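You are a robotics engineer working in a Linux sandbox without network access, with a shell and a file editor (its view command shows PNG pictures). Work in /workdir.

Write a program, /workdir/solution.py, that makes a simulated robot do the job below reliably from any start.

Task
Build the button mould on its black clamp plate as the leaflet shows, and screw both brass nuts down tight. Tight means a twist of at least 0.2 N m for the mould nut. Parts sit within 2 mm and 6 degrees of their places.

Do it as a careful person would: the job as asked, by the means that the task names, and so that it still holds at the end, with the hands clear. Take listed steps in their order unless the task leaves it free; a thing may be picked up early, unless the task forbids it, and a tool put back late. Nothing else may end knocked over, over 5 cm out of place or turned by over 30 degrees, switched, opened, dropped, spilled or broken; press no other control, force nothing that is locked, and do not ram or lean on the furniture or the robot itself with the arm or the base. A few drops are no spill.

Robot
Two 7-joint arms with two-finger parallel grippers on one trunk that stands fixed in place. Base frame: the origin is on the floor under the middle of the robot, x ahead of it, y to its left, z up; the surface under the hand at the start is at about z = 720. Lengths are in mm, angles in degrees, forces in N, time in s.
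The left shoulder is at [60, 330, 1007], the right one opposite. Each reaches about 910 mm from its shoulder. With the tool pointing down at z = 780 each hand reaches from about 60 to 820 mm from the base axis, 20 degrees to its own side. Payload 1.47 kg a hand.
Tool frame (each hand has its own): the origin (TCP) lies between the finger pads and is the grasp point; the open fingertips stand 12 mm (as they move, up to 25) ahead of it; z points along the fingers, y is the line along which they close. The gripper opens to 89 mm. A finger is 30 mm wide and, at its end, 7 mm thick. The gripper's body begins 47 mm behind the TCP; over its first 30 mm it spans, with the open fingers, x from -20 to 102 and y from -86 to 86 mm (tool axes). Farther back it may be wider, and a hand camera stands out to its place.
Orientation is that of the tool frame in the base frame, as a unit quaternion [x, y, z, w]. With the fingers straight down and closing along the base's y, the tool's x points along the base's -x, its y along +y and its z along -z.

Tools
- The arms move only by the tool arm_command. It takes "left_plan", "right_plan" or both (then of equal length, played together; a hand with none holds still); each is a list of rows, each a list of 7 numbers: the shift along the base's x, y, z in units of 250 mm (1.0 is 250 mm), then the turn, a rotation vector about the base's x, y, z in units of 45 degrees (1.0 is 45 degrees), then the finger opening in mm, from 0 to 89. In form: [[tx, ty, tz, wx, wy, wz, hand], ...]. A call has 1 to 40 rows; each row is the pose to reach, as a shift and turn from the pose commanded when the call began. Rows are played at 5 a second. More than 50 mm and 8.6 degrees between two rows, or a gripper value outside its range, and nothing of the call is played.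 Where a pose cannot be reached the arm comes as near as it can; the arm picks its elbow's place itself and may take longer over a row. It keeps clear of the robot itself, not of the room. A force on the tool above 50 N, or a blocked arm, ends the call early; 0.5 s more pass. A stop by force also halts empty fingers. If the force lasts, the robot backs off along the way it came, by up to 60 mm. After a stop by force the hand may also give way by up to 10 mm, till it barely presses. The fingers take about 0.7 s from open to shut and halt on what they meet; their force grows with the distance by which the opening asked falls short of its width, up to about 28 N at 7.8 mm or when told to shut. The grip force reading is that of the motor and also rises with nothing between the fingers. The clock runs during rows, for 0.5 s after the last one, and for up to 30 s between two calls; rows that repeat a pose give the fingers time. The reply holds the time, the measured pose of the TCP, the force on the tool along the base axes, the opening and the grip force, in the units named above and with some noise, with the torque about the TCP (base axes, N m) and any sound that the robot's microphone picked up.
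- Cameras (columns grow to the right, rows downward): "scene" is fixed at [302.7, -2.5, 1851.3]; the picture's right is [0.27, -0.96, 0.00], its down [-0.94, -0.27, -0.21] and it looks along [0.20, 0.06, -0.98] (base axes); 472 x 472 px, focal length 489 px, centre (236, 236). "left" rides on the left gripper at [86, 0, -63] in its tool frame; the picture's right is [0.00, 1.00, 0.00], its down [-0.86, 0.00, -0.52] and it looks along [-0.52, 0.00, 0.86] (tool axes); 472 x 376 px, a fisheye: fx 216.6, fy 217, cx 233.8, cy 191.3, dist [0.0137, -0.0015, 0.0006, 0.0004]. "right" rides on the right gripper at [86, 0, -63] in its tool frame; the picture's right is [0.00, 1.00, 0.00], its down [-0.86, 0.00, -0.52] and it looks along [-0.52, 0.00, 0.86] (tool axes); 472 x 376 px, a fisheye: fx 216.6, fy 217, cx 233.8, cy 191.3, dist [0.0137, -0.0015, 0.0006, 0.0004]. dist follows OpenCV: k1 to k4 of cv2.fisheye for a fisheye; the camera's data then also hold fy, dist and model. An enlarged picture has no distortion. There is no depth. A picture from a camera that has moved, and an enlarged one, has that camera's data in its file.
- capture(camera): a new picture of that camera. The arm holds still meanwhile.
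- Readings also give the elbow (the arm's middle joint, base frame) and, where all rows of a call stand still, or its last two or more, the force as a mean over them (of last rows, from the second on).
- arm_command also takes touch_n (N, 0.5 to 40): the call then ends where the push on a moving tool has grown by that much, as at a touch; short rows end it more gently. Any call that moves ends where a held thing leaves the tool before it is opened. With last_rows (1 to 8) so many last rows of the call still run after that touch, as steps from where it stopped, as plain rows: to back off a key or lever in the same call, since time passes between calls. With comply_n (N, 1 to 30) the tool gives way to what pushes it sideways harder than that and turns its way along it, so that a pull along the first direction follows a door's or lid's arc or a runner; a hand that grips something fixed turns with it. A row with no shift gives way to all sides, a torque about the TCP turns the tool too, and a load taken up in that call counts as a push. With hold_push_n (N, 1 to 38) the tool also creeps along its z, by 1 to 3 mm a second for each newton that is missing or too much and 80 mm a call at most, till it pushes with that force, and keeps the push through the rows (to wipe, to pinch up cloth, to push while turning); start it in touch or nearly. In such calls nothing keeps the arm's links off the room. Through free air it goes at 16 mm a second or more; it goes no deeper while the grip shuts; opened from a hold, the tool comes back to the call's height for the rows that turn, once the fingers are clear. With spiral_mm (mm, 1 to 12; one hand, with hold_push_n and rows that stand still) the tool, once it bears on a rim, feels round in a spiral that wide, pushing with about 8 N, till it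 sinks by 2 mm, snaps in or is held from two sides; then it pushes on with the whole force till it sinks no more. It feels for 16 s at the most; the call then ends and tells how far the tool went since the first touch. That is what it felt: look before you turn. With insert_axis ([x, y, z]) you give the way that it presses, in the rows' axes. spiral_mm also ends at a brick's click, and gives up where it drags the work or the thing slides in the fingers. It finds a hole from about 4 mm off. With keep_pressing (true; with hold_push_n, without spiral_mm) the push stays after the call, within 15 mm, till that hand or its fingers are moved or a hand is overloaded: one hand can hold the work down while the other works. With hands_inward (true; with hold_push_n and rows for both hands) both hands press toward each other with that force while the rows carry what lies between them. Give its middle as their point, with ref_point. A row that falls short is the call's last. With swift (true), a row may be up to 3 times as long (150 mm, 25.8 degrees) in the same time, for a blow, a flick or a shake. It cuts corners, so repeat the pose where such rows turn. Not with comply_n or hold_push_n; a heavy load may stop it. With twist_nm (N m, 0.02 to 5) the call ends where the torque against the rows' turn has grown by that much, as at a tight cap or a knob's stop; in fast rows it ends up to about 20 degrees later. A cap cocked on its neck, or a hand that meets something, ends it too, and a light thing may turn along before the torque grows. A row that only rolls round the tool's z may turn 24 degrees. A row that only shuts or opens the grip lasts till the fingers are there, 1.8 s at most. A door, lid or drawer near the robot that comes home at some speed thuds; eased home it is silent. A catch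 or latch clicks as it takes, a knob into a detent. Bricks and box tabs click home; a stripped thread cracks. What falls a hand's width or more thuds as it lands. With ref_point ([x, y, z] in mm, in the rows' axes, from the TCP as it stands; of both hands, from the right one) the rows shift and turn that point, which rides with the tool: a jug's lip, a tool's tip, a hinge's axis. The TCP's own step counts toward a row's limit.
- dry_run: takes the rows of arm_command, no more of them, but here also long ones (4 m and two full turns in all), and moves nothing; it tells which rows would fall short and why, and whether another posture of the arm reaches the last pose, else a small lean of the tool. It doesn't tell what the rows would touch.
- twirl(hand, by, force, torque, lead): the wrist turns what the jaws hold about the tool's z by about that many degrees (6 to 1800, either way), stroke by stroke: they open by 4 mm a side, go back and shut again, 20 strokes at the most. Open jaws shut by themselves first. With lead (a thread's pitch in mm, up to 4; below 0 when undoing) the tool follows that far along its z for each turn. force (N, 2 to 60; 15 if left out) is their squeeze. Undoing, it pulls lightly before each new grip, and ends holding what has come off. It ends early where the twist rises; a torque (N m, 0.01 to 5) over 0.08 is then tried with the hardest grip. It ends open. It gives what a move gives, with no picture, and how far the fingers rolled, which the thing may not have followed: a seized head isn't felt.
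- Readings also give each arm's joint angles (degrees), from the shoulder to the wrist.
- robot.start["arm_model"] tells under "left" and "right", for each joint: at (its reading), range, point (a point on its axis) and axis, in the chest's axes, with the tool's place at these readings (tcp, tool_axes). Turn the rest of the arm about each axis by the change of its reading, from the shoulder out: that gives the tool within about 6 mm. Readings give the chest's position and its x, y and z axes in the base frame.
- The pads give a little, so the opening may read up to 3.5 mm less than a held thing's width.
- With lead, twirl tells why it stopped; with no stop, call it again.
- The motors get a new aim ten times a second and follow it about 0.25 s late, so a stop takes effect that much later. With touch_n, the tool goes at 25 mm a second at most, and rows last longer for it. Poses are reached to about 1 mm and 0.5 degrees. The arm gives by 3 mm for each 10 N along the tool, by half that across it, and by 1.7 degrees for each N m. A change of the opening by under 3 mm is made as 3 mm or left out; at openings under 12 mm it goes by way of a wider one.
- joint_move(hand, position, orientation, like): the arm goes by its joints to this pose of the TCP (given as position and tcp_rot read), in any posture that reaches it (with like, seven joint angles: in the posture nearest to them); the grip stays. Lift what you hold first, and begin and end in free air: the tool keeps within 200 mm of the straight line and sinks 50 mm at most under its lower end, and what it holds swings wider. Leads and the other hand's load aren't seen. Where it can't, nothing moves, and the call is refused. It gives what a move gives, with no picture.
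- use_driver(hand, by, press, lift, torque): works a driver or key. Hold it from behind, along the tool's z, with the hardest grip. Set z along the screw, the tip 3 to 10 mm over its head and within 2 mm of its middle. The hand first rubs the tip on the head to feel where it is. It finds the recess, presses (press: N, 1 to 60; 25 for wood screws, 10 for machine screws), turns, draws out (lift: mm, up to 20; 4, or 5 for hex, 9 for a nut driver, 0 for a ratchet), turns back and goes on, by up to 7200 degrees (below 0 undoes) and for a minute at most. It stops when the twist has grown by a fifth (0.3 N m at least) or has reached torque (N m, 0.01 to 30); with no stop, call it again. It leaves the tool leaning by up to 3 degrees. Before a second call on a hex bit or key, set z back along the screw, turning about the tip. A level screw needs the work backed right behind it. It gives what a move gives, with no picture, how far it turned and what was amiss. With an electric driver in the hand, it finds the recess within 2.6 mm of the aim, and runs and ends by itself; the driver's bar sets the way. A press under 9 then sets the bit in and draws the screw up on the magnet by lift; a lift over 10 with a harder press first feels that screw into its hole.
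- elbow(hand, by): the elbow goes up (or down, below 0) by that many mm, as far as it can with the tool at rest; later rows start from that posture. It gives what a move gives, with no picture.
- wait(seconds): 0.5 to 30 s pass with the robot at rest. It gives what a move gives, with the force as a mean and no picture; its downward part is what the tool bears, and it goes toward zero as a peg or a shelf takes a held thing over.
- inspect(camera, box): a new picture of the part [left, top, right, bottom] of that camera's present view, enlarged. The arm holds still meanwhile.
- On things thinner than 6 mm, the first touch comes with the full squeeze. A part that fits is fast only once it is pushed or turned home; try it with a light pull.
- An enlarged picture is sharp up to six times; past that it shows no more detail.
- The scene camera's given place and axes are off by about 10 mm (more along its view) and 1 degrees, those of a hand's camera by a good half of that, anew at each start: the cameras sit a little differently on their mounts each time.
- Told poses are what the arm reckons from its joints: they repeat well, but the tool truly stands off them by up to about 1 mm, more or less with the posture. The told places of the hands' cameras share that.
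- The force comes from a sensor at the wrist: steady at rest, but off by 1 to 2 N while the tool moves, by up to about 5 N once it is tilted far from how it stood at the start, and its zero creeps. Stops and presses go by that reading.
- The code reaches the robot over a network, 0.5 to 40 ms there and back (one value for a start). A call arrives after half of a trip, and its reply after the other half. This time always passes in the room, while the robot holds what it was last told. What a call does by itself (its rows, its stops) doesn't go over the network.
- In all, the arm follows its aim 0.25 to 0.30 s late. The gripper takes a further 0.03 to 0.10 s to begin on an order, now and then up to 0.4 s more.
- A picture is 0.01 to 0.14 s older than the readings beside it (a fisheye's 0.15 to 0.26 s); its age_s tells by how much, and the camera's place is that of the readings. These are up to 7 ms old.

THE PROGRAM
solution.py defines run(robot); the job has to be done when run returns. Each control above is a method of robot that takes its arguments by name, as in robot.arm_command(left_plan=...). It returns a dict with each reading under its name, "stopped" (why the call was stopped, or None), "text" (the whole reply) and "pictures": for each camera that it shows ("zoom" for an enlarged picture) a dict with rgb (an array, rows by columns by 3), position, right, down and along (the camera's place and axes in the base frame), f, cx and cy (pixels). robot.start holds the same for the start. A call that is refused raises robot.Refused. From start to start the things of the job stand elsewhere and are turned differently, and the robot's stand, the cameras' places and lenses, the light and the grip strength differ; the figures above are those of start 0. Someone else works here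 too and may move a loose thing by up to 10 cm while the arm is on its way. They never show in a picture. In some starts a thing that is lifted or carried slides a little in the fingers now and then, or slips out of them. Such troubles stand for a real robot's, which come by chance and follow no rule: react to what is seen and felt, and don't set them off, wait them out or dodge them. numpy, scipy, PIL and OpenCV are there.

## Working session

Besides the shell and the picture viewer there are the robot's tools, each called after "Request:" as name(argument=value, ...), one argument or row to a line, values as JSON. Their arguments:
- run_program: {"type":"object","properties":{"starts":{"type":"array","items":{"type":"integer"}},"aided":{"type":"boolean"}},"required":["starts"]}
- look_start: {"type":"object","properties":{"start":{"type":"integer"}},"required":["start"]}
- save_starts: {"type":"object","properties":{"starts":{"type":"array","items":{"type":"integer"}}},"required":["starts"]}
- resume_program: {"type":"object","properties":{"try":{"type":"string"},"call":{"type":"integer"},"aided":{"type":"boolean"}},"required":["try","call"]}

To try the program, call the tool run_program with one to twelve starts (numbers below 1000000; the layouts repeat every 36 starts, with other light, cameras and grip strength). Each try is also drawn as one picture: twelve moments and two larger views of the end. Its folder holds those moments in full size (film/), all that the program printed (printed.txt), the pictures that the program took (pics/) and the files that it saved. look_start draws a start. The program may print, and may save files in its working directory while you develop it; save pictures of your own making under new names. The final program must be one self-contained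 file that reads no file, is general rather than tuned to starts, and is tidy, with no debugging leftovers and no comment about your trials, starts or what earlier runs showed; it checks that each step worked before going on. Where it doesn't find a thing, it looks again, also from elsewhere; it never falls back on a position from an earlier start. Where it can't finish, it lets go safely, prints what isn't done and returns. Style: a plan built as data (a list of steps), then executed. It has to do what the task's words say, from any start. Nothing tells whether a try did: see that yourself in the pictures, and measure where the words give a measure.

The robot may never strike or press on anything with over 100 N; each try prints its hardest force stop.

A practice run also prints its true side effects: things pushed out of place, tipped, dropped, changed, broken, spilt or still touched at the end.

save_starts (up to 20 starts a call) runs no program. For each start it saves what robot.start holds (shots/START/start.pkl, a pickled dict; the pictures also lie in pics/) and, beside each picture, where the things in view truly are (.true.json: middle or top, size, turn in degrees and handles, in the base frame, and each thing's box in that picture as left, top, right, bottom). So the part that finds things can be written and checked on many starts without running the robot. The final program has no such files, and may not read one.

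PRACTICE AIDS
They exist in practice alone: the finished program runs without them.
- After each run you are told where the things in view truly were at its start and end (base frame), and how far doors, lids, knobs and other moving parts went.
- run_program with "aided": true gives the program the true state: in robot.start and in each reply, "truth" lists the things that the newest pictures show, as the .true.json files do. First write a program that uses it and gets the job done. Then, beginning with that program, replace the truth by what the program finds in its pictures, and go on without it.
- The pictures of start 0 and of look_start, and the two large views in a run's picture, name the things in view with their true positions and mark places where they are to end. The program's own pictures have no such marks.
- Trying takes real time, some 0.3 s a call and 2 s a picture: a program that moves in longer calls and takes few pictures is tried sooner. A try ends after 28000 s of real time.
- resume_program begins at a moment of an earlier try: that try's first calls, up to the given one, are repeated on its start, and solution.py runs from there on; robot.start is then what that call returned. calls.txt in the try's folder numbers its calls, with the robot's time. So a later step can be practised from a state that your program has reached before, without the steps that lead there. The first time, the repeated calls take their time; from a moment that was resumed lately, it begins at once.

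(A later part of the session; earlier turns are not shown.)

```bash
cd /workdir && sed -n 941,1420p solution.py
```

```text
    def __init__(self, robot):
        self.arms = [Arm(robot, side) for side in SIDES]
        self.mishaps = (Trouble, robot.Refused, ValueError, LookupError, cv2.error)    # a useless picture too
        self.clamp = {}             # the clamp plate's pose as each arm has it
        self.done = {}              # for each step that is done, the move that did it
        self.fixtures, self.loose, self.leaflet, self.rack = [], [], None, None
        self.move, self.grip = None, None       # what is under way
        self.failed, self.refuted = [], []      # poses of the tool and things that led to trouble

    @property
    def todo(self):
        return [step for step in PLAN if step not in self.done]

    @property
    def mould(self):
        """The clamp plate with the parts that are in, in its own frame."""
        return sum((step.kind.shape.moved(pose(step.seat)) for step in self.done), CLAMP.shape)

    @property
    def travel_z(self):
        """Clear of what is known, and of a dropped plate that may stand up anywhere."""
        lost = bool(self.loose) and not self.move and any(self.missing(part) for part in PARTS if part.size > 50)
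        return max([TRAVEL_Z + 60 * lost] + [thing.summit + 50 for thing in self.loose])

    def scenery(self, arm, but=None):
        return self.mould.moved(self.clamp[arm]) + together(
            thing for thing in self.fixtures + self.loose if thing is not but)

    def park(self, arm):
        try:
            self.fly(arm, arm.home)
            if not arm.twisted(elbow=50):
                return
        except Trouble as trouble:
            print(f'Going home by the joints: {trouble}.')
        arm.straighten()

    def use(self, arm):
        """Clears the way for one arm."""
        for other in self.arms:
            if other is not arm or arm.twisted():
                self.park(other)
        return arm

    def pulled_back(self, arm, tool, spare=12):
        """This pose, or the nearest one toward the shoulder that is in reach and off the leaflet."""
        back = pose(np.append((arm.shoulder - tool[:3, 3])[:2], 0) / norm((arm.shoulder - tool[:3, 3])[:2]) * 8)
        for _ in range(40):
            if arm.spare_reach(tool) > spare and (
                    self.leaflet is None or self.leaflet.shape.distance(carry(tool, HAND_SKIN)).min() > spare):
                break
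            tool = back @ tool
        return tool

    def fly(self, arm, target, height=0, **options):
        """Up, across and, ready to stop at a touch, down."""
        if norm(untwist(inv(arm.aim) @ target)) < 1:
            return
        height = height or self.travel_z
        up, over = (raised(tool, max(0, height - tool[2, 3])) for tool in (arm.aim, target))
        arm.move(*(self.pulled_back(arm, tool, 2) for tool in (up, *arm.line(up, over, 45))), **options)
        if height > target[2, 3]:
            arm.move(target, step=5, touch_n=8, rest=2)

    def scan(self, point):
        """Four enlarged pictures from high over a point."""
        arm, point = self.use(self.arms[int(point[1] < 0)]), np.append(point[:2], TABLE)
        self.fly(arm, self.pulled_back(arm, overhead((max(point[0], 340), *point[1:]), 340, 0, 15)), opening=89)
        return [arm.look(square(corner, 125)) for corner in square(point, 80)]

    def survey(self, shift=0):
        views = [view for point in stations(shift) for view in self.scan(point)]
        for arm in self.arms:
            arm.table_chroma = np.median([chroma(view.rgb[::8, ::8]) for view in views if view.arm is arm], (0, 1, 2))
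        return views

    def calibrate(self, arm, clamp):
        """Views of the clamp plate from all round tell how the camera sits on the hand."""
        self.use(arm)
        marks = CLAMP.shape.edges[::12, 0]
        seen = []

        def misses(x):
            return np.concatenate([x[:6] / [6, 6, 6, .7, .7, .7]] + [
                (carry(told @ twist(x[:6]) @ plate_pose, marks) - carry(upright(*x[6:8], yaw=x[8]), marks)).ravel() / 2
                for told, plate_pose in seen])
        x = np.r_[np.zeros(6), clamp[:2, 3], heading(clamp[:, 0])]
        for roll, lean, aside in ((-110, 0, 0), (-70, 15, 70), (-30, 30, -70), (0, 5, 70),
                                  (30, 25, 70), (70, 10, -70), (110, 0, 0)):
            axes = tool_axes(heading(clamp[:3, 3] - arm.shoulder) + roll, lean)
            tool = pose(clamp[:3, 3] - axes @ carry(CAMERA, (aside, -55, 230)), axes)
            self.fly(arm, self.pulled_back(arm, raised(tool, max(0, TRAVEL_Z - tool[2, 3]))), rest=3)
            view = arm.look(grown(carry(clamp, marks), 15))
            guesses = sightings([view], CLAMP, x[6:8] - 30, x[6:8] + 30, x[8] + np.arange(-4.5, 5, 1.5))[:2]
            fits = [fit([view], CLAMP.shape, guess.pose, [5, 5, 12, 1, 1, 2], 9) for _, guess in guesses]
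            found, share = max(fits, key=lambda result: result[1], default=(None, 0))
            if share > 0.6:
                seen.append((view.told, inv(view.camera) @ found))
                x = least_squares(misses, x, loss='soft_l1', f_scale=0.4).x
                arm.mount, clamp = twist(x[:6]), upright(*x[6:8], yaw=x[8])
        if len(seen) < 4:
            raise Trouble('the clamp plate was not seen clearly')
        self.clamp[arm] = clamp

    def find_fixtures(self, views):
        self.fixtures, self.leaflet = [], None
        for kind in (LEAFLET, RACK, STAND):
            yaws = np.arange(-125, -55, 1.0) if kind is LEAFLET else None
            rated = []
            for score, thing in self.free(sightings(views, kind, *WHOLE_TABLE, yaws), 3):
                radius = 15 if kind is LEAFLET else 4
                near = [view for view in views if view.shows(thing.shape.edges[:, 0]).any()]
                thing.pose, share = fit(near, kind.shape, thing.pose, [radius, 4, 0, 0, 0, 1], radius)
                rated.append((score * (1 + share), thing))
            if not rated:
                raise Trouble(f'the {kind.name} was not found')
            self.fixtures.append(max(rated, key=lambda entry: entry[0])[1])
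            self.leaflet = self.fixtures[0]
        self.rack = self.fixtures[1]

    def printed(self, thing):
        """Whether a sighting may be just a picture on the leaflet."""
        return self.leaflet is not None and BEHIND_LEAFLET.moved(self.leaflet.pose).distance([thing.middle])[0] < 0

    def free(self, seen, count, dropped=False):
        """The first sightings that do not lie in something known; dropped things may lean on it."""
        known, kept = self.scenery(self.arms[0]), []
        for score, thing in seen:
            ways = [thing]
            if dropped and known.distance([thing.middle])[0] > 0:
                tipped = thing.dropped_onto(known)
                ways += [tipped] * int(norm(untwist(inv(thing.pose) @ tipped.pose)) > 2)
            kept += [(score, way) for way in ways
                     if not way.overlaps(known, way.give + 1.4 if dropped else 1.5) and not self.printed(way)]
            if len(kept) >= count:
                break
        return kept

    def missing(self, part):
        return sum(step.kind is part for step in self.todo) - sum(thing.kind.part is part for thing in self.loose)

    def flat_tops(self, low, high):
        """Where a dropped part may lie, between two corners: corners and height."""
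        for solid in self.scenery(self.arms[0]).solids:
            skin = solid.skin()
            start, end = np.maximum(low, skin[:, :2].min(0)), np.minimum(high, skin[:, :2].max(0))
            if solid.half[:2].min() > 12.8 and solid.frame[2, 2] > 0.99 and (end - start).min() > 10:
                yield start, end, skin[:, 2].max()

    def candidates(self, part, views, low, high, dropped):
        """Sightings of a part between two corners, each with its score and its share of edges met."""
        seen, count = [], (3 if part.size > 20 else 5) * (1 + 2 * dropped)
        low, high = np.maximum(low, WHOLE_TABLE[0]), np.minimum(high, WHOLE_TABLE[1])
        if part is PIN:
            pins = (Thing(PIN, self.rack.pose @ pose((x, 0, 4))) for x in (72, 24, -24, -72))
            seen += [(0.6, pin) for pin in pins if within(pin, low, high)]
        for kind in kinds_of(part) if dropped else [part] * (part is not PIN):
            for start, end, floor in [(low, high, TABLE)] + dropped * list(self.flat_tops(low, high)):
                found = sightings(views, kind, start, end, floor=floor)
                if kind.symmetry == 360:    # its ends are easily mistaken for each other
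                    found = [(score, Thing(kind, thing.pose @ upright(0, 0, 0, yaw)))
                             for score, thing in found for yaw in (0, 180)]
                seen += self.free(found, count if floor == TABLE else 4, dropped)
        return [(score, settle(views, thing, hiding=self.near(thing)), thing)
                for score, thing in seen if score > (0.08 if dropped else 0.2)]

    def ranked(self, candidates, power=2):
        """The likeliest first. Each time that something like it led nowhere halves a sighting's merit."""
        def merit(score, share, thing):
            alike = [other for other in self.refuted
                     if other.kind.part is thing.kind.part and gap(other.pose, thing.pose) < 12]
            same = [other for other in alike if other.kind is thing.kind and abs(other.pose - thing.pose)[2, 3] < 3]
            return score * share ** power / 2 ** (len(alike) + len(same) + (thing.pose[2, 3] > TABLE + 6))
        return sorted(candidates, key=lambda entry: -merit(*entry))

    def vacant(self, thing, within_mm=1.5):
        return not thing.overlaps(self.scenery(self.arms[0], thing.kind.part is PIN and self.rack), within_mm)

    def take_stock(self, views):
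        """Finds the parts that stand on the table, the large first."""
        for large in (True, False):
            seen = [entry for part in PARTS if (part.size > 20) == large
                    for entry in self.candidates(part, views, *WHOLE_TABLE, False)]
            for score, share, thing in self.ranked(seen):
                if share > 0.42 and score * share > 0.18 and self.missing(thing.kind) and self.vacant(thing):
                    self.loose.append(thing)

    def look_closely(self, guess):
        """Three views from near, of a part that seems to lie there."""
        point, arm, views = guess.pose[:3, 3], self.use(self.arms[int(guess.pose[1, 3] < 0)]), []
        for ahead, aside in ((20, -55), (-65, 0), (20, 55)):
            tool = overhead((max(point[0], 380) + ahead, point[1] + aside, point[2]), 215, 0, 15)
            tool[2, 3] = max(tool[2, 3], self.travel_z, guess.summit + 50)
            self.fly(arm, self.pulled_back(arm, tool), opening=89, rest=3)
            views.append(arm.look(grown(guess.shape.edges[:, 0], max(35, 0.7 * guess.kind.part.size))))
            views[-1].discount(self.scenery(arm))
        return views

    def make_out(self, guess, views):
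        """The likeliest way for a part to lie near a guess, if there is one, with score and share.
        The more freely a pose is fitted, the more edges it has to meet."""
        def consider(score, start, spread, handicap):
            thing = Thing(start.kind, start.pose)
            share = polish(views, thing, spread, self.near(thing)) - handicap
            thing.pose = raised(thing.pose, max(0, TABLE - thing.shape.skin()[:, 2].min()))
            skin = thing.shape.skin()
            hovering = min(skin[:, 2].min() - TABLE, self.near(thing).distance(skin).min())
            if self.vacant(thing, thing.give) and hovering < 4:
                rated[:] = self.ranked(rated + [(score, share, thing)], 4)[:1]
        part, point, rated = guess.kind.part, guess.pose[:2, 3], []
        seen = self.ranked(self.candidates(part, views, point - 25, point + 25, True), 3)[:5]
        for leaning in (0, 1):
            for score, _, start in seen:
                kind = start.kind
                consider(score, start, [3, 3, 4 * leaning, 6 * leaning * (kind is part or part.symmetry > 0),
                                        6 * leaning, 1.7 * kind.yaw_step * bool(kind.symmetry)], 0.12 * leaning)
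            if rated and rated[0][1] > 0.75:
                break
        for _ in range(3):
            if rated and rated[0][1] > 0.62:
                break
            for start in resting(part, tumbled(views, part, point)):
                if self.vacant(start, start.give + 4):
                    consider(0.3, start, [3, 3, 3, 8, 8, 8], 0.18)
        for _, _, thing in rated:
            thing.kind = side_up(views, thing, self.near(thing))
        return rated

    def find(self, part, scans):
        """Looks closely at the best sightings of a part, and believes the clear ones, or else the best one."""
        tried, doubtful = [], []
        seen = self.ranked([entry for scan in scans for entry in self.candidates(part, *scan, True)])
        for _, share, guess in seen:
            if (self.missing(part) and len(tried) < 4 and share > 0.25 and self.vacant(guess, guess.give + 0.4)
                    and all(gap(guess.pose, other.pose) > 18 for other in tried)):
                tried.append(guess)
                for score, share, thing in self.make_out(guess, self.look_closely(guess)):
                    if share > 0.58 and score > 0.15:
                        self.loose.append(thing)
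                    elif share > 0.42 and score * share > 0.06:
                        doubtful.append((score, share, thing))
        for _, _, thing in self.ranked(doubtful, 4)[:min(1, self.missing(part))]:
            self.loose.append(thing)
        self.refuted += [guess for guess in tried if all(gap(guess.pose, thing.pose) > 18 for thing in self.loose)]

    def search(self, points):
        """Checks the loose parts round these points, and looks there for the missing ones."""
        scans = [(self.scan(point), point[:2] - 180, point[:2] + 180) for point in points]
        every_view = [view for views, _, _ in scans for view in views]
        if settle(every_view, self.rack, unseen=1) < 0.3:
            self.loose = [thing for thing in self.loose if thing.kind is not PIN]
            self.find_fixtures(self.survey())
        for views, low, high in scans:
            self.loose = [thing for thing in self.loose if not within(thing, low, high)
                          or settle(views, thing, hiding=self.near(thing), unseen=1) > 0.45]
        for view in every_view:
            view.discount(self.scenery(view.arm))
        for part in sorted(filter(self.missing, PARTS), key=lambda part: -part.size):
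            self.find(part, scans)

    def near(self, thing, arm=None):
        """What stands close enough to a thing to hide it or to be in the hand's way."""
        solids = self.scenery(arm or self.arms[0], thing).solids
        return Shape(solids=tuple(solid for solid in solids if solid.distance(thing.top[None])[0] < 170))

    def explore(self):
        for shift in (0, 60, -40):
            views = self.survey(shift)
            seen = [entry for arm in self.arms for entry in
                    sightings([view for view in views if view.arm is arm], CLAMP, *WHOLE_TABLE)[:2]]
            for _, clamp in sorted(seen, key=lambda entry: -entry[0])[:1]:
                try:
                    for arm in self.arms[::-1]:
                        self.calibrate(arm, clamp.pose)
                    self.find_fixtures(views)
                    return self.take_stock(views)
                except Trouble as trouble:
                    print(f'Looking again: {trouble}.')
        raise Trouble('the clamp plate, the rack or the leaflet was not found')


# ----------------------------------------------------------------------------------- planner

PLAY = 9.0      # how much wider than a part the fingers stand before and after a grip
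ROOM = 1.7      # that the hand keeps round itself
LEANS = (0, 10, 20, 30)
SHIFTS = (0, 6, -6, 12, -12, 20, -20, 28, -28, 36, -36)
SIGHT = drum(4, 10, 104).moved(CAMERA @ twist([0, 0, 0, -13, 0, 0]))      # from the camera to the fingertips
MIDDLE = upright(480, 0)        # where both hands work most easily
HOLLOW = 4.0    # how much deeper the fingers may go where a fallen part leans on something


@dataclass(eq=False)
class Move:
    """A way for one hand to take a thing from its pose to a seat."""
    cost: float = np.inf
    arm: Arm = None
    thing: Thing = None
    start: np.ndarray = None    # the thing's pose, turned to suit the hand as far as its shape allows
    seat: np.ndarray = None
    hold: np.ndarray = None     # the tool's pose in the thing's frame
    width: float = 0            # between the fingers


def hold_at(kind, lean, shift, width):
    """The tool's pose in a part's frame, with the fingers' lowest corner at the height kind.tips."""
    axes = tool_axes(0, lean)
    return pose([shift, 0, kind.tips + 15 * abs(axes[2, 0])] - fingertip(width) * axes[:, 2], axes)


def bite(kind, hold, width):
    """How much of a part the pads take hold of; nothing if they meet it where it is wider."""
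    def depth(points):
        local = carry(inv(hold), points)
        return np.minimum(15 - np.abs(local[:, 0]), fingertip(width) - local[:, 2])
    if kind.symmetry and not any(solid.drum for solid in kind.shape.solids):
        return kind.height - carry(hold, [(0, 0, fingertip(width))])[0, 2] + 15 * abs(hold[2, 0])
    if width != kind.width:     # from end to end
        return 3 + depth(carry(kind.rest, [(0, 0, 0), (0, 0, width)])).min()
    length = 0
    for solid in kind.shape.solids:
        if abs(solid.half[1] - width / 2) < 1:
            axis = np.outer(np.arange(-solid.half[2], solid.half[2], 0.25), (0, 0, 1))
            length += 0.25 * (depth(carry(solid.frame, axis)) > (kind is not kind.part)).sum()
        elif solid.half[1] > width / 2 and depth(solid.skin()).max() > -1:
            return 0
    return length


def holds(kind, leans, reach=0.0):
    """Ways to hold a part: the cost, the tool's pose in the part's frame, and the width.
    With reach, the fingers may stand that much farther from its middle."""
    fallen = kind is not kind.part
    sides = [(0, kind.width)] + [(90, 26)] * (kind is RISER)
    if abs(kind.rest[0, 2]) > 0.995:
        sides += [(90, kind.part.height)]
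    if kind.symmetry == 360:
        sides += [(yaw + 180, width) for yaw, width in sides]
    for (yaw, width), lean, shift, sunk in itertools.product(sides, leans, SHIFTS, (0, HOLLOW)[:1 + fallen]):
        hold = upright(0, 0, -sunk, yaw) @ hold_at(kind, lean, shift, width)
        long = kind.shape.edges[:, 0, yaw // 90 % 2].max() * bool(kind.symmetry)
        length = bite(kind, hold, width) if abs(shift) <= max(6, 0.45 * long) + reach else 0
        if length > 4.3:
            yield abs(lean) / 8 + 4 * (lean < 0) + min(abs(shift) / 8, 3) ** 2 + 8 / (length - 3.7), hold, width


def pinches(kind):
    """Ways to hold a lying pin that has no room beside it: by the rim of its head, over its shaft."""
    for yaw, (lean, back) in itertools.product((90, 270), [(0, -12), *itertools.product(range(0, 60, 10), (0, 3))]):
        axes = kind.rest[:3, :3] @ twist([0, 0, 0, 0, -90, 0])[:3, :3] @ tool_axes(yaw, lean)
        tips = carry(kind.rest, (0, 0, 2)) - 3.2 * axes[:, 2]
        low = min(15, (tips[2] - 1) / max(axes[2, 0], 0.01))
        yield 15 + abs(back), pose(tips + (15 - low + back) * axes[:, 0] - fingertip(4) * axes[:, 2], axes), 4


def strain(arm, tool, rise):
    """The cost of a pose for the arm, which also has to stand that much higher."""
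    spare, roll = min(arm.spare_reach(tool), arm.spare_reach(raised(tool, rise))), abs(arm.roll(tool))
    lean = lean_of(tool)
    if spare < 4 or roll > (135 if lean < -5 else 110 if lean > 35 else 160) or (lean > 35 and spare > 430):
        return np.inf
    wrist = ((roll - 88) / 30) ** 2 if lean > 35 else (roll / 100) ** 4
    return (max(0, 35 - spare) / 8) ** 2 + 30 * tool[2, 1] ** 2 + wrist


def lowest_tip(tool, gripper):
    return carry(tool, Shape(solids=gripper.solids[6:12:5]).skin())[:, 2].min()


def crowding(arm, tool, gripper, cloud, least_room=ROOM):
    """The cost of what stands close to the hand."""
    lowest, wrist = lowest_tip(tool, gripper), arm.wrist(tool)
    if lowest < TABLE + 0.5 or norm(cloud - wrist, axis=1).min(initial=wrist[2] - TABLE) < WRIST_RADIUS + 10:
        return np.inf
    cloud = cloud[(cloud[:, 2] > lowest) & (norm(cloud[:, :2] - tool[:2, 3], axis=1) < 220)]
    local = carry(inv(tool), cloud)
    room = gripper.distance(local).min(initial=7)
    if room < least_room:
        return np.inf
    return (7 - room) ** 2 / 2 + 3 * (SIGHT.distance(local).min(initial=1) < 0)


def easiest(bench, arm, places, hold, width, cloud, rise, least_room=ROOM):
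    """Of these poses of a part, the one that suits a hold best, after its cost."""
    def rating(tool):
        return strain(arm, tool, rise) + 4 * sum(norm(untwist(inv(other) @ tool)) < 25 for other in bench.failed)
    gripper = hand(width + PLAY, width)
    best, choice = np.inf, None
    for cost, place in sorted(((rating(place @ hold), place) for place in places), key=lambda entry: entry[0]):
        if cost >= best:
            break
        cost += crowding(arm, place @ hold, gripper, cloud, least_room)
        if cost < best:
            best, choice = cost, place
    return best, choice


def best_move(bench, thing, ways, seats, rise=CARRY_Z - TABLE, least_room=ROOM):
    """The easiest of these ways to hold a thing and take it to one of the poses that seats(arm) gives."""
    best, ways, starts = Move(), sorted(ways, key=lambda way: way[0]), thing.kind.alike(thing.pose)
    if thing.kind is LYING_PIN:     # the hand may as well come tilted round its axis
        rest = LYING_PIN.rest
        starts += [thing.pose @ rest @ upright(0, 0, 0, spin) @ inv(rest) for spin in (10, -10, 20, -20, 30, -30)]
    for arm in bench.arms:
        cloud = bench.scenery(arm, thing).skin()
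        for cost, hold, width in ways:
            if cost >= best.cost:
                break
            taking, start = easiest(bench, arm, starts, hold, width, cloud, CARRY_Z - thing.pose[2, 3], least_room)
            if cost + taking < best.cost:
                giving, seat = easiest(bench, arm, seats(arm), hold, width, cloud, rise)
                if cost + taking + giving < best.cost:
                    best = Move(cost + taking + giving, arm, thing, start, seat, hold, width)
    return best


def cheapest(moves):
    return min(moves, key=lambda move: move.cost, default=Move())


def free_spots(bench, thing, kind, count):
    """Poses for a thing, as that kind, at some points in easy reach of both hands that leave it most room."""
    points = [(x, y) for x in range(340, 600, 15) for y in range(-240, 241, 15)]
    yaws = np.arange(0, 360, 30 if kind.symmetry else 360)
    outline = np.vstack([kind.shape.edges[::10, 0], [(0, side * (kind.width / 2 + 18), 0) for side in (-1, 0, 1)]])
    outlines = np.array([carry(upright(0, 0, TABLE + 5, yaw), outline * (1, 1, 0)) for yaw in yaws])
    scenery = bench.scenery(bench.arms[0], thing)
    room = np.array([scenery.distance((outlines + (*point, 0)).reshape(-1, 3)).reshape(len(yaws), -1).min(1)
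                     for point in points])
    worth = np.minimum(room, 45).max(1) - norm(points - MIDDLE[:2, 3], axis=1) / 20
    chosen = []
    for i in np.argsort(-worth):
        if len(chosen) < count and all(norm(np.subtract(points[i], points[j])) > 40 for j in chosen):
            chosen.append(i)
    spots = [upright(*points[i], yaw=yaw) for i in chosen for yaw in yaws[room[i] > np.clip(room[i].max() - 3, 4, 20)]]
    return spots if kind.symmetry else [place for spot in spots for place in kind.alike(spot)]


def lifting_hold(kind):
    """How a fallen part is held for righting it: the hand leans back while the part lies low."""
    backhand = -20 if kind.part.size > 35 else -30
    if kind.tilt[2, 0] > 0:
        return hold_at(kind, backhand, kind.ahead, kind.width)
    return kind.rest @ hold_at(kind.part, backhand, kind.ahead, kind.width)


def handy_spots(bench, thing, kind, count):
    """Free spots; for a fallen kind, only those from which it is easily righted."""
    spots = free_spots(bench, thing, kind, count)
    if kind is kind.part:
        return spots
    hold, cloud = lifting_hold(kind), bench.scenery(bench.arms[0], thing).skin()
    return [spot for spot in spots if any(
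        easiest(bench, arm, [spot], hold, kind.width, cloud, CARRY_Z - TABLE)[0] < 4 for arm in bench.arms)]


def best_fit(bench, thing, step):
    """The easiest way to take a part to its seat."""
    kind = step.kind
    ways = holds(kind, LEANS)
    if kind is NUT:     # the hand has to turn round the stud
        ways = [(8 * lean, hold_at(NUT, lean, 0, NUT.width), NUT.width) for lean in (0, 1.5, 3, 4.5)]
    return best_move(bench, thing, ways, lambda arm: kind.alike(bench.clamp[arm] @ pose(step.seat)),
                     CARRY_Z - TABLE - step.seat[2])


def best_shift(bench, thing, least_room=ROOM):
    """The easiest way to put a thing where there is room round it."""
    kind = thing.kind
    spots = [raised(spot, HOLLOW * (kind is not kind.part)) for spot in handy_spots(bench, thing, kind, 5)]
    ways = [*holds(kind, (*LEANS, 40, 50, 60, -10, -20, -30), 24), *(pinches(kind) if kind is LYING_PIN else ())]
    return best_move(bench, thing, ways, lambda arm: spots, least_room=least_room)


def tight_shift(bench, thing):
    """The same, where a finger may brush against what lies beside the thing."""
    return best_shift(bench, thing, ROOM - 3)
```

```bash
cd /workdir && sed -n 1421,1890p solution.py
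```

```text
def best_lift(bench, thing):
    """The easiest way to right a fallen part."""
    kind, hold = thing.kind, lifting_hold(thing.kind)
    lowest = min(carry(kind.tilt, kind.shape.skin())[:, 2].min(),
                 lowest_tip(kind.tilt @ hold, hand(kind.width + PLAY)) - 1)
    landing = pose((*-(kind.tilt @ kind.outcome)[:2, 3], -lowest)) @ kind.tilt
    turn = upright(0, 0, 0, -heading((kind.tilt @ kind.outcome)[:, 0]) * bool(kind.becomes.symmetry))
    spots = [spot @ turn @ landing for spot in handy_spots(bench, thing, kind.becomes, 8)]
    return best_move(bench, thing, [(0, hold, kind.width)], lambda arm: spots)


def pressing_poses(arm, thing, cloud):
    """The easiest poses with the shut fingers on top of a thing, each after its cost."""
    skin, gripper, rated = thing.shape.skin(), hand(0), []
    for along, aside, yaw, lean in itertools.product((0, -.5, .5), (0, -5, 5), range(0, 360, 30), (0, 25)):
        axes = tool_axes(heading(thing.pose[:, 0]) + yaw, lean)
        point = carry(thing.pose, (along * thing.kind.size, aside, 0))
        under = skin[norm((skin - point)[:, :2], axis=1) < 8]
        point[2] = under[:, 2].max(initial=0)
        tool = pose(point - fingertip(0) * axes[:, 2] + 15 * np.sign(lean) * axes[:, 0], axes)
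        cost = strain(arm, tool, 40) + 4 * abs(along) + abs(aside) / 2 + lean / 8
        if cost < np.inf and len(under):
            rated.append((cost, tool))
    rated = [(cost + crowding(arm, tool, gripper, cloud), tool) for cost, tool in rated]
    return sorted(rated, key=lambda entry: entry[0])[:8]


def best_drag(bench, thing):
    """The easiest way to drag a thing to where the fingers have more room. It may nudge loose parts aside."""
    def merit(way):
        room = scenery.distance(carry(way, fingers)).reshape(-1, 2).min(1).max()
        return min(room, 25) - gap(way @ thing.pose, MIDDLE) / 10

    def meets(shape, way):
        walls = cloud[(cloud[:, 2] > thing.shape.skin()[:, 2].min() + 3) & (shape.distance(cloud) < 0.5)]
        least = thing.shape.distance(walls).min(initial=0) - 1
        return np.minimum.accumulate([thing.shape.moved(step).distance(walls).min(initial=0) for step in way]) < least
    kind, scenery, best, ways = thing.kind, bench.scenery(bench.arms[0], thing), Move(), []
    cloud, fixed = scenery.skin(), bench.mould.moved(bench.clamp[bench.arms[0]]) + together(bench.fixtures)
    fingers = np.vstack([carry(place, (along * kind.size, side * (kind.width / 2 + 8), kind.tips + 3))
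                         for place in kind.alike(thing.pose) for along in (0, -.4, .4) for side in (1, -1)])
    for bearing in heading(bench.rack.pose[:, 0]) + np.arange(0, 360, 15):
        way = [pose(by * upright(0, 0, 0, bearing)[:3, 0]) for by in range(15, 200, 15)]
        blocked, nudges = meets(fixed, way), meets(scenery, way)
        ways += [(merit(way[i]) - merit(pose()) - i / 4, nudges[i], way[:i + 1])
                 for i in range(1, len(way), 2) if not blocked[i]]
    for arm in bench.arms:
        for (cost, tool), (gain, nudge, way) in itertools.product(pressing_poses(arm, thing, cloud), ways):
            if gain > 2 and cost - gain + 20 * nudge < best.cost:
                cost = max(cost, *(strain(arm, step @ tool, 40) + crowding(arm, step @ tool, hand(0), cloud)
                                   for step in way))
                best = cheapest([best, Move(cost - gain + 20 * nudge, arm, thing, thing.pose, way[-1] @ thing.pose,
                                            inv(thing.pose) @ tool)])
    return best


# ------------------------------------------------------------------------------------ skills

TIGHT, AIMED_TWIST = 0.2, 0.27      # N m
PITCH = 1.25
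SLIPS = ((0, 0, 0), (4, 0, 0), (8, 0, 0), (12, 0, 0), (-4, 0, 0), (0, 7, 0), (0, -7, 0), (0, 0, 3), (0, 0, -3))


class Grip:
    """A part in the fingers."""

    def __init__(self, bench, move):
        self.bench, self.arm, self.thing, self.width = bench, move.arm, move.thing, move.width
        self.kind, self.taken_at = move.thing.kind, move.arm.tool
        self.held, self.outline = inv(self.taken_at) @ move.thing.pose, self.kind.shape

    @property
    def pose(self):
        return self.arm.tool @ self.held

    def holds(self):
        return self.arm.asked == 0 and self.arm.opening > self.width / 2

    def tool_for(self, place):
        return place @ inv(self.held)

    def carrying_height(self, place):
        """The tool's height at which the part clears everything, as it is turned now and for that place."""
        hang = max(self.tool_for(end)[2, 3] - carry(end, self.kind.skin)[:, 2].min() for end in (self.pose, place))
        return CARRY_Z + hang + self.bench.travel_z - TRAVEL_Z

    def slid(self, view, hiding):
        """The part's pose in the tool frame, given that it may have slid or swung between the pads."""
        best, held = 0.3, None
        for sunk, swing, ahead in SLIPS:
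            def place(x):
                return pose(x[:3] - (0, 0, sunk)) @ view.tool @ twist([ahead, 0, 0, 0, x[3] + swing, x[4]]) @ self.held
            x, share = adjust([view], self.outline, lambda x: [inv(view.camera) @ place(x)],
                              [0.3 + abs(ahead) / 2] * 2 + [4, 2, 0.5], 2.5, hiding)
            share -= max(sunk / 150, -sunk / 40) + 0.15 * bool(swing or ahead)
            if share > best:
                best, held = share, inv(view.tool) @ place(x)
        if held is None:
            raise Trouble(f'the {self.kind.name} is not in the fingers as it should be')
        return held

    def measure(self, lifted=True):
        """Looks how the part sits in the fingers, unless a stud hides it. The look before it is
        lifted, while its height is known, gives the outline that the later ones follow."""
        view = self.arm.look(grown(carry(self.pose, self.kind.shape.edges[:, 0]), 14))
        seen = Thing(self.kind, view.tool @ self.held)
        hiding = self.bench.near(seen, self.arm)
        if not view.exposes(seen, hiding):
            return
        if lifted:
            self.held = self.slid(view, hiding)
        else:
            pin_down(view, seen, 1.5, hiding)
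            self.held, self.outline = inv(view.tool) @ seen.pose, as_seen(view, seen, hiding)


def look_down(bench, arm, thing, tool, height=0, margin=20, **options):
    """A view from straight above a thing, with the hand turned as in that pose."""
    yaw = heading(tool[:, 0])
    point = thing.top + carry(upright(0, 0, 0, yaw), (thing.kind.size / 3, 0, 0))
    above = overhead(point, 0, yaw, np.clip(lean_of(tool), 0, 50))
    above[2, 3] = max(height or bench.travel_z, thing.summit + 60)
    bench.fly(arm, bench.pulled_back(arm, above), height, rest=3, **options)
    return arm.look(grown(thing.shape.edges[:, 0], margin))


def clear_of(thing, tool, width):
    """That pose, so much higher that the fingers stand over a thing."""
    return raised(tool, thing.summit + 10 - lowest_tip(tool, hand(width)))


def take(bench, move):
    """Finds a part exactly and grips it."""
    arm, thing, kind = move.arm, move.thing, move.thing.kind
    bench.use(arm)
    bench.move = move
    thing.pose, near = move.start, bench.near(thing, arm)
    view = look_down(bench, arm, thing, thing.pose @ move.hold, opening=89)
    racked = kind is PIN and not thing.astray and thing.overlaps(bench.rack.shape)
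    seen = Thing(RACKED_PIN if racked else kind, thing.pose)
    share = pin_down(view, seen, 3, near)
    thing.pose = seen.pose
    needed = 0.35 if thing.astray else 0.45
    if share < needed:
        raise Trouble(f'the {kind.name} is not where it was')
    first, thing.kind = thing.pose, side_up([view], thing, near)
    if thing.kind is not kind:
        raise Trouble(f'the {kind.part.name} lies the other way up')
    bench.fly(arm, clear_of(thing, first @ move.hold, move.width), opening=move.width + PLAY)
    view = arm.look(grown(thing.shape.edges[:, 0], 8))
    share = pin_down(view, thing, 2, near) if view.exposes(thing, near) else 1
    if share < needed - 0.1 or gap(first, thing.pose) > 3:
        raise Trouble(f'the {kind.name} has moved')
    tool = thing.pose @ move.hold
    ray = thing.top - view.camera[:3, 3]
    ray /= ray[2]
    thing.pose = pose(ray * ((first - thing.pose)[:2, 3] @ ray[:2]) / (ray @ ray)) @ thing.pose
    if arm.go(tool, step=3, touch_n=4):
        arm.move(raised(arm.aim, 1.5))
        if arm.tool[2, 3] > tool[2, 3] + 3.5:
            raise Trouble(f'something is in the way of the fingers at the {kind.name}')
    arm.fingers(0)
    if not max(2, move.width - 4.5) < arm.opening < move.width + 2:
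        arm.fingers(move.width + PLAY)
        raise Trouble(f'the fingers missed the {kind.name}')
    bench.grip = Grip(bench, move)
    bench.loose.remove(thing)
    bench.grip.measure(lifted=False)
    return bench.grip


def lift(grip):
    grip.arm.move(raised(grip.arm.aim, 15), step=5, rest=0)


def bring(bench, grip, place):
    """Carries a part over everything and down to a pose, and looks how it then sits."""
    bench.fly(grip.arm, grip.tool_for(place), grip.carrying_height(place), rest=3)
    grip.measure()


def lower(arm, tool, enough):
    """Goes down to a pose, pushing lightly and then feeling round where the part catches;
    tells whether it came within that height of it."""
    def down():
        arm.go(raised(arm.aim, tool[2, 3] - 3 - arm.aim[2, 3]), step=1.3, touch_n=6, rest=0)

    def bear_down():
        arm.press(9, rows=5)

    def feel_round():
        arm.press(6, spiral_mm=3)
        arm.aim = arm.tool
    for ways in ([down], [bear_down, down], [feel_round, down], [feel_round, down]):
        for way in ways:
            way()
        if arm.tool[2, 3] - tool[2, 3] < enough:
            return True
    return False


def let_go(bench):
    """Opens the fingers and lifts them off the part."""
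    grip, bench.grip = bench.grip, None
    grip.thing.pose = grip.pose
    grip.arm.fingers(grip.width + PLAY)
    grip.arm.move(clear_of(grip.thing, grip.arm.aim, grip.width), step=6, rest=3)


def set_down(bench, move):
    """Takes a thing to another place on the table."""
    grip = take(bench, move)
    lift(grip)
    bring(bench, grip, raised(move.seat, 10))
    tool = grip.tool_for(move.seat)
    grip.arm.go(raised(tool, 5))
    grip.arm.go(raised(tool, -7), step=1.3, touch_n=4, rest=0)
    let_go(bench)
    return grip.thing.pose


def shift(bench, move):
    place = set_down(bench, move)
    bench.loose.append(Thing(move.thing.kind, upright(*place[:2, 3], yaw=heading(place[:, 0]))))
    if isinstance(move.thing.kind, Fallen):     # it may have rolled
        bench.search([place[:3, 3]])


def stand_up(bench, move):
    kind = move.thing.kind
    place = set_down(bench, move) @ kind.outcome
    bench.loose.append(Thing(kind.becomes, upright(*place[:2, 3], yaw=heading(place[:, 1]) - 90)))
    bench.search([place[:3, 3]])


def drag(bench, move):
    arm, thing = bench.use(move.arm), move.thing
    bench.move, tool = move, move.start @ move.hold
    bench.fly(arm, clear_of(thing, tool, 0), opening=0)
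    bench.loose.remove(thing)
    arm.go(raised(tool, -8), step=1.3, touch_n=3, rest=0)
    arm.go(move.seat @ inv(move.start) @ arm.aim, step=4,
           hold_push_n=4 + thing.kind.part.size / 10, insert_axis=[0, 0, -1])
    arm.aim = arm.tool
    arm.move(raised(arm.aim, 15), step=5)
    bench.search([move.seat[:3, 3]])


def insert(bench, grip, step, seat):
    """Lowers a held part to its seat, or a nut onto its thread."""
    arm, kind = grip.arm, grip.kind
    rise, clamp = step.entry - step.seat[2], bench.clamp[arm]
    enough = rise - 3 if kind is NUT else 2
    for trust in (0.6, 1, 0):
        lift(grip)
        place = clamp @ seat
        view = look_down(bench, arm, Thing(kind, place), grip.tool_for(place), grip.carrying_height(place), 40)
        hiding = kind.shape.moved(grip.pose)
        found, share = fit([view], bench.mould, clamp, [1, 1, 0, 0, 0, .3], 2.5, hiding)
        if share > 0.5:
            place = blend(place, found @ seat, trust)
        bring(bench, grip, raised(place, rise + 8))
        tool = grip.tool_for(place)
        arm.move(raised(tool, rise + 4))
        if lower(arm, tool, enough):
            grip.measure()
            off = untwist(inv(place) @ grip.pose)
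            if norm(off[:2]) < 3.5 and off[2] < enough + 0.7 and norm(off[3:5]) < 4:
                return
    raise Trouble(f'the {kind.name} does not go in')


def tighten(arm, tool):
    """Turns the nut on in small steps with the hardest grip; gives the twist that it bore twice."""
    arm.move(tool @ twist([0, 0, 0, 0, 0, -35]))
    idle = np.mean([arm.rest().moment[2] for _ in range(3)])
    arm.fingers(0)
    borne = [0.0]
    for angle in np.arange(-32, 36, 3):
        arm.play([tool @ twist([0, 0, 0, 0, 0, angle])] * 2)
        borne.append(arm.moment[2] - idle)
        if sorted(borne)[-2] > AIMED_TWIST:
            break
    arm.fingers(NUT.width + PLAY)
    return sorted(borne)[-2]


def screw_down(arm, tool):
    """Runs the nut down its stud till it bears, then tightens it."""
    for margin in (0.03, 0.03, 0.03, 0.03, 0.01, 0, 0):
        reply = arm.take(arm.robot.twirl(hand=arm.side, by=1800, force=15, torque=0.07, lead=PITCH))
        arm.aim, arm.asked = arm.tool, arm.opening
        if reply['stopped'] and tighten(arm, tool) > TIGHT + margin:
            return
    raise Trouble('the nut does not get tight')


def locate(bench, move, step, needed):
    """Looks from two sides where a part rests on its way into the mould; None if it shows less
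    than the needed share of its edges."""
    arm, kind = move.arm, step.kind
    thing, rise = Thing(kind, move.seat), step.entry - step.seat[2]
    way_in = np.vstack([carry(raised(move.seat, by), kind.shape.edges[:, 0]) for by in (0, rise / 2)])
    views = [arm.look(grown(way_in, 10)), look_down(bench, arm, thing, move.seat @ move.hold)]
    spread, best = [1.5, 1.5, 2, 1.5, 1.5, bool(kind.symmetry)], needed
    for by in np.arange(0, rise + 4, 4):
        found, share = fit(views, kind.shape, raised(move.seat, by), spread, 3, bench.mould.moved(bench.clamp[arm]))
        if share > best and found[2, 3] > move.seat[2, 3] - 4:
            thing.pose, best = found, share
        if best > 0.7:
            break
    return thing if best > needed else None


def is_home(place, seat, slack):
    off = untwist(inv(seat) @ place) / slack
    return norm(off[:2]) < 1.9 and abs(off[2]) < 2.3 and norm(off[3:]) < 3.5


def free_hand(bench):
    """Puts a part that is still held back where it was, or else straight down, and lets it go."""
    grip, bench.grip = bench.grip, None
    if grip is None:
        return
    arm = grip.arm
    if grip.holds():
        try:
            bench.fly(arm, raised(grip.taken_at, 12), grip.carrying_height(grip.thing.pose))
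        except Trouble as trouble:
            print(f'Setting the {grip.kind.name} down on the spot: {trouble}.')
        arm.go(raised(arm.aim, min(grip.taken_at[2, 3], TABLE + 40) - 5 - arm.aim[2, 3]), step=2, touch_n=4)
    grip.thing.pose = grip.pose
    arm.fingers(grip.width + PLAY)


# ----------------------------------------------------------------------------------- the job

ATTEMPTS = 9


def make_room(bench, things, turn):
    """For things that no hand can grip freely. By turns: drags one into the open, shifts a close
    neighbour, and takes one with the fingers brushing against what is beside it."""
    neighbours = [other for other in bench.loose
                  if other not in things and together(things).distance(other.shape.skin()).min() < 65]
    ways = [(drag, best_drag, things), (shift, best_shift, neighbours), (shift, tight_shift, things)]
    for skill, planner, choices in ways[turn % 3:] + ways[:turn % 3]:
        move = cheapest(planner(bench, thing) for thing in choices)
        if move.arm:
            return skill(bench, move)
    bench.loose.remove(things[0])
    raise Trouble(f'no hand can get at the {things[0].kind.name}')


def choose(bench, step):
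    """The move that does a step, after standing up and shifting whatever is needed for it."""
    for turn in range(12):
        strays = [thing for thing in bench.loose if thing.astray]
        things = strays or [thing for thing in bench.loose if thing.kind is step.kind]
        if not things:
            raise Trouble(f'no {step.kind.name} was found')
        move = cheapest(best_fit(bench, thing, step) for thing in things if thing.kind is step.kind and len(strays) < 2)
        if move.cost < 20:
            return move
        lifting = cheapest(best_lift(bench, thing) for thing in things if isinstance(thing.kind, Fallen))
        shifting = cheapest(best_shift(bench, thing) for thing in things)
        afterwards = best_fit(bench, Thing(step.kind, shifting.seat), step) if move.arm and shifting.arm else Move()
        if move.cost < min(lifting.cost, shifting.cost + afterwards.cost + 5):
            return move
        if lifting.cost < shifting.cost + 20:
            stand_up(bench, lifting)
        elif shifting.arm:
            shift(bench, shifting)
        else:
            make_room(bench, things, turn)
    raise Trouble(f'the {step.kind.name} does not come to stand where a hand can take it')


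def carry_out(bench, step, slack):
    move = choose(bench, step)
    arm, kind = move.arm, step.kind
    seat = inv(bench.clamp[arm]) @ move.seat
    grip = take(bench, move)
    if kind is not NUT or gap(move.start, move.seat) > 3:
        insert(bench, grip, step, seat)
    if kind is NUT:
        tool = grip.tool_for(move.seat)
        screw_down(arm, raised(tool, (move.seat @ move.hold - tool)[2, 3]))
    let_go(bench)
    thing = locate(bench, move, step, 0.55)
    if thing is None:
        raise Trouble(f'the {kind.name} is not in the mould')
    if not is_home(thing.pose, move.seat, slack):
        bench.loose.append(thing)
        raise Trouble(f'the {kind.name} is not home')
    bench.done[step], bench.move = move, None


def review(bench, step, move):
    """Looks whether a step's part is in its seat, and notes the step as done or not."""
    height = CARRY_Z + bench.travel_z - TRAVEL_Z
    bench.fly(bench.use(move.arm), raised(move.seat @ move.hold, height - move.seat[2, 3]), opening=89)
    bench.done.pop(step, None)
    thing = locate(bench, move, step, 0.65)
    if thing and step.kind is not NUT and is_home(thing.pose, move.seat, 1.7 if step.kind is PIN else 1):
        bench.done[step] = move
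    elif thing:
        bench.loose.append(thing)


def recover(bench, step, attempt):
    """Frees the hand, sees what has become of the mould, and finds the parts again."""
    move, bench.move = bench.move, None
    if move:
        bench.failed.append((move.seat if bench.grip and bench.grip.holds() else move.start) @ move.hold)
        if move.thing in bench.loose:       # it was not gripped, and may not be what it seemed
            bench.loose.remove(move.thing)
            bench.refuted.append(Thing(move.thing.kind, move.start))
        free_hand(bench)
        seat = bench.clamp[move.arm] @ pose(step.seat)
        if bench.missing(step.kind) and gap(move.seat, seat) < 1 and gap(move.thing.pose, seat) < 110:
            review(bench, step, move)
    if any(other.kind is RETAINER for other in bench.todo):     # nothing holds the pins upright yet
        for other in [other for other in bench.done if other.kind is PIN]:
            review(bench, other, bench.done[other])
    if move:
        bench.search([move.thing.pose[:3, 3]])
    if not move or any(map(bench.missing, PARTS)):
        bench.search(stations((-40, 0, 60)[attempt % 3]))


def build(bench):
    """Works through the plan, mending what goes wrong on the way."""
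    failures, in_order = Counter(), True
    while bench.todo:
        step = bench.todo[0]
        if failures[step] == ATTEMPTS:
            raise Trouble(f'the {step.kind.name} could not be fitted')
        try:
            if in_order:
                carry_out(bench, step, slack=1.3 + failures[step] / 16)
            else:
                recover(bench, step, failures[step])
            in_order = True
        except bench.mishaps as trouble:
            print(f'Trouble with the {step.kind.name}: {trouble}.')
            failures[step] += 1
            in_order = False


def run(robot):
    bench = Bench(robot)
    try:
        bench.explore()
        build(bench)
    except bench.mishaps as trouble:
        print(f'Giving up: {trouble}.')
    try:
        free_hand(bench)
        bench.use(None)
    except bench.mishaps as trouble:
        print(f'The hands are not parked: {trouble}.')
    for step in bench.todo:
        print(f'Not done: the {step.kind.name} at {step.seat} on the clamp plate.')
    if not bench.todo:
        print('The mould is built and both nuts are tight.')
```

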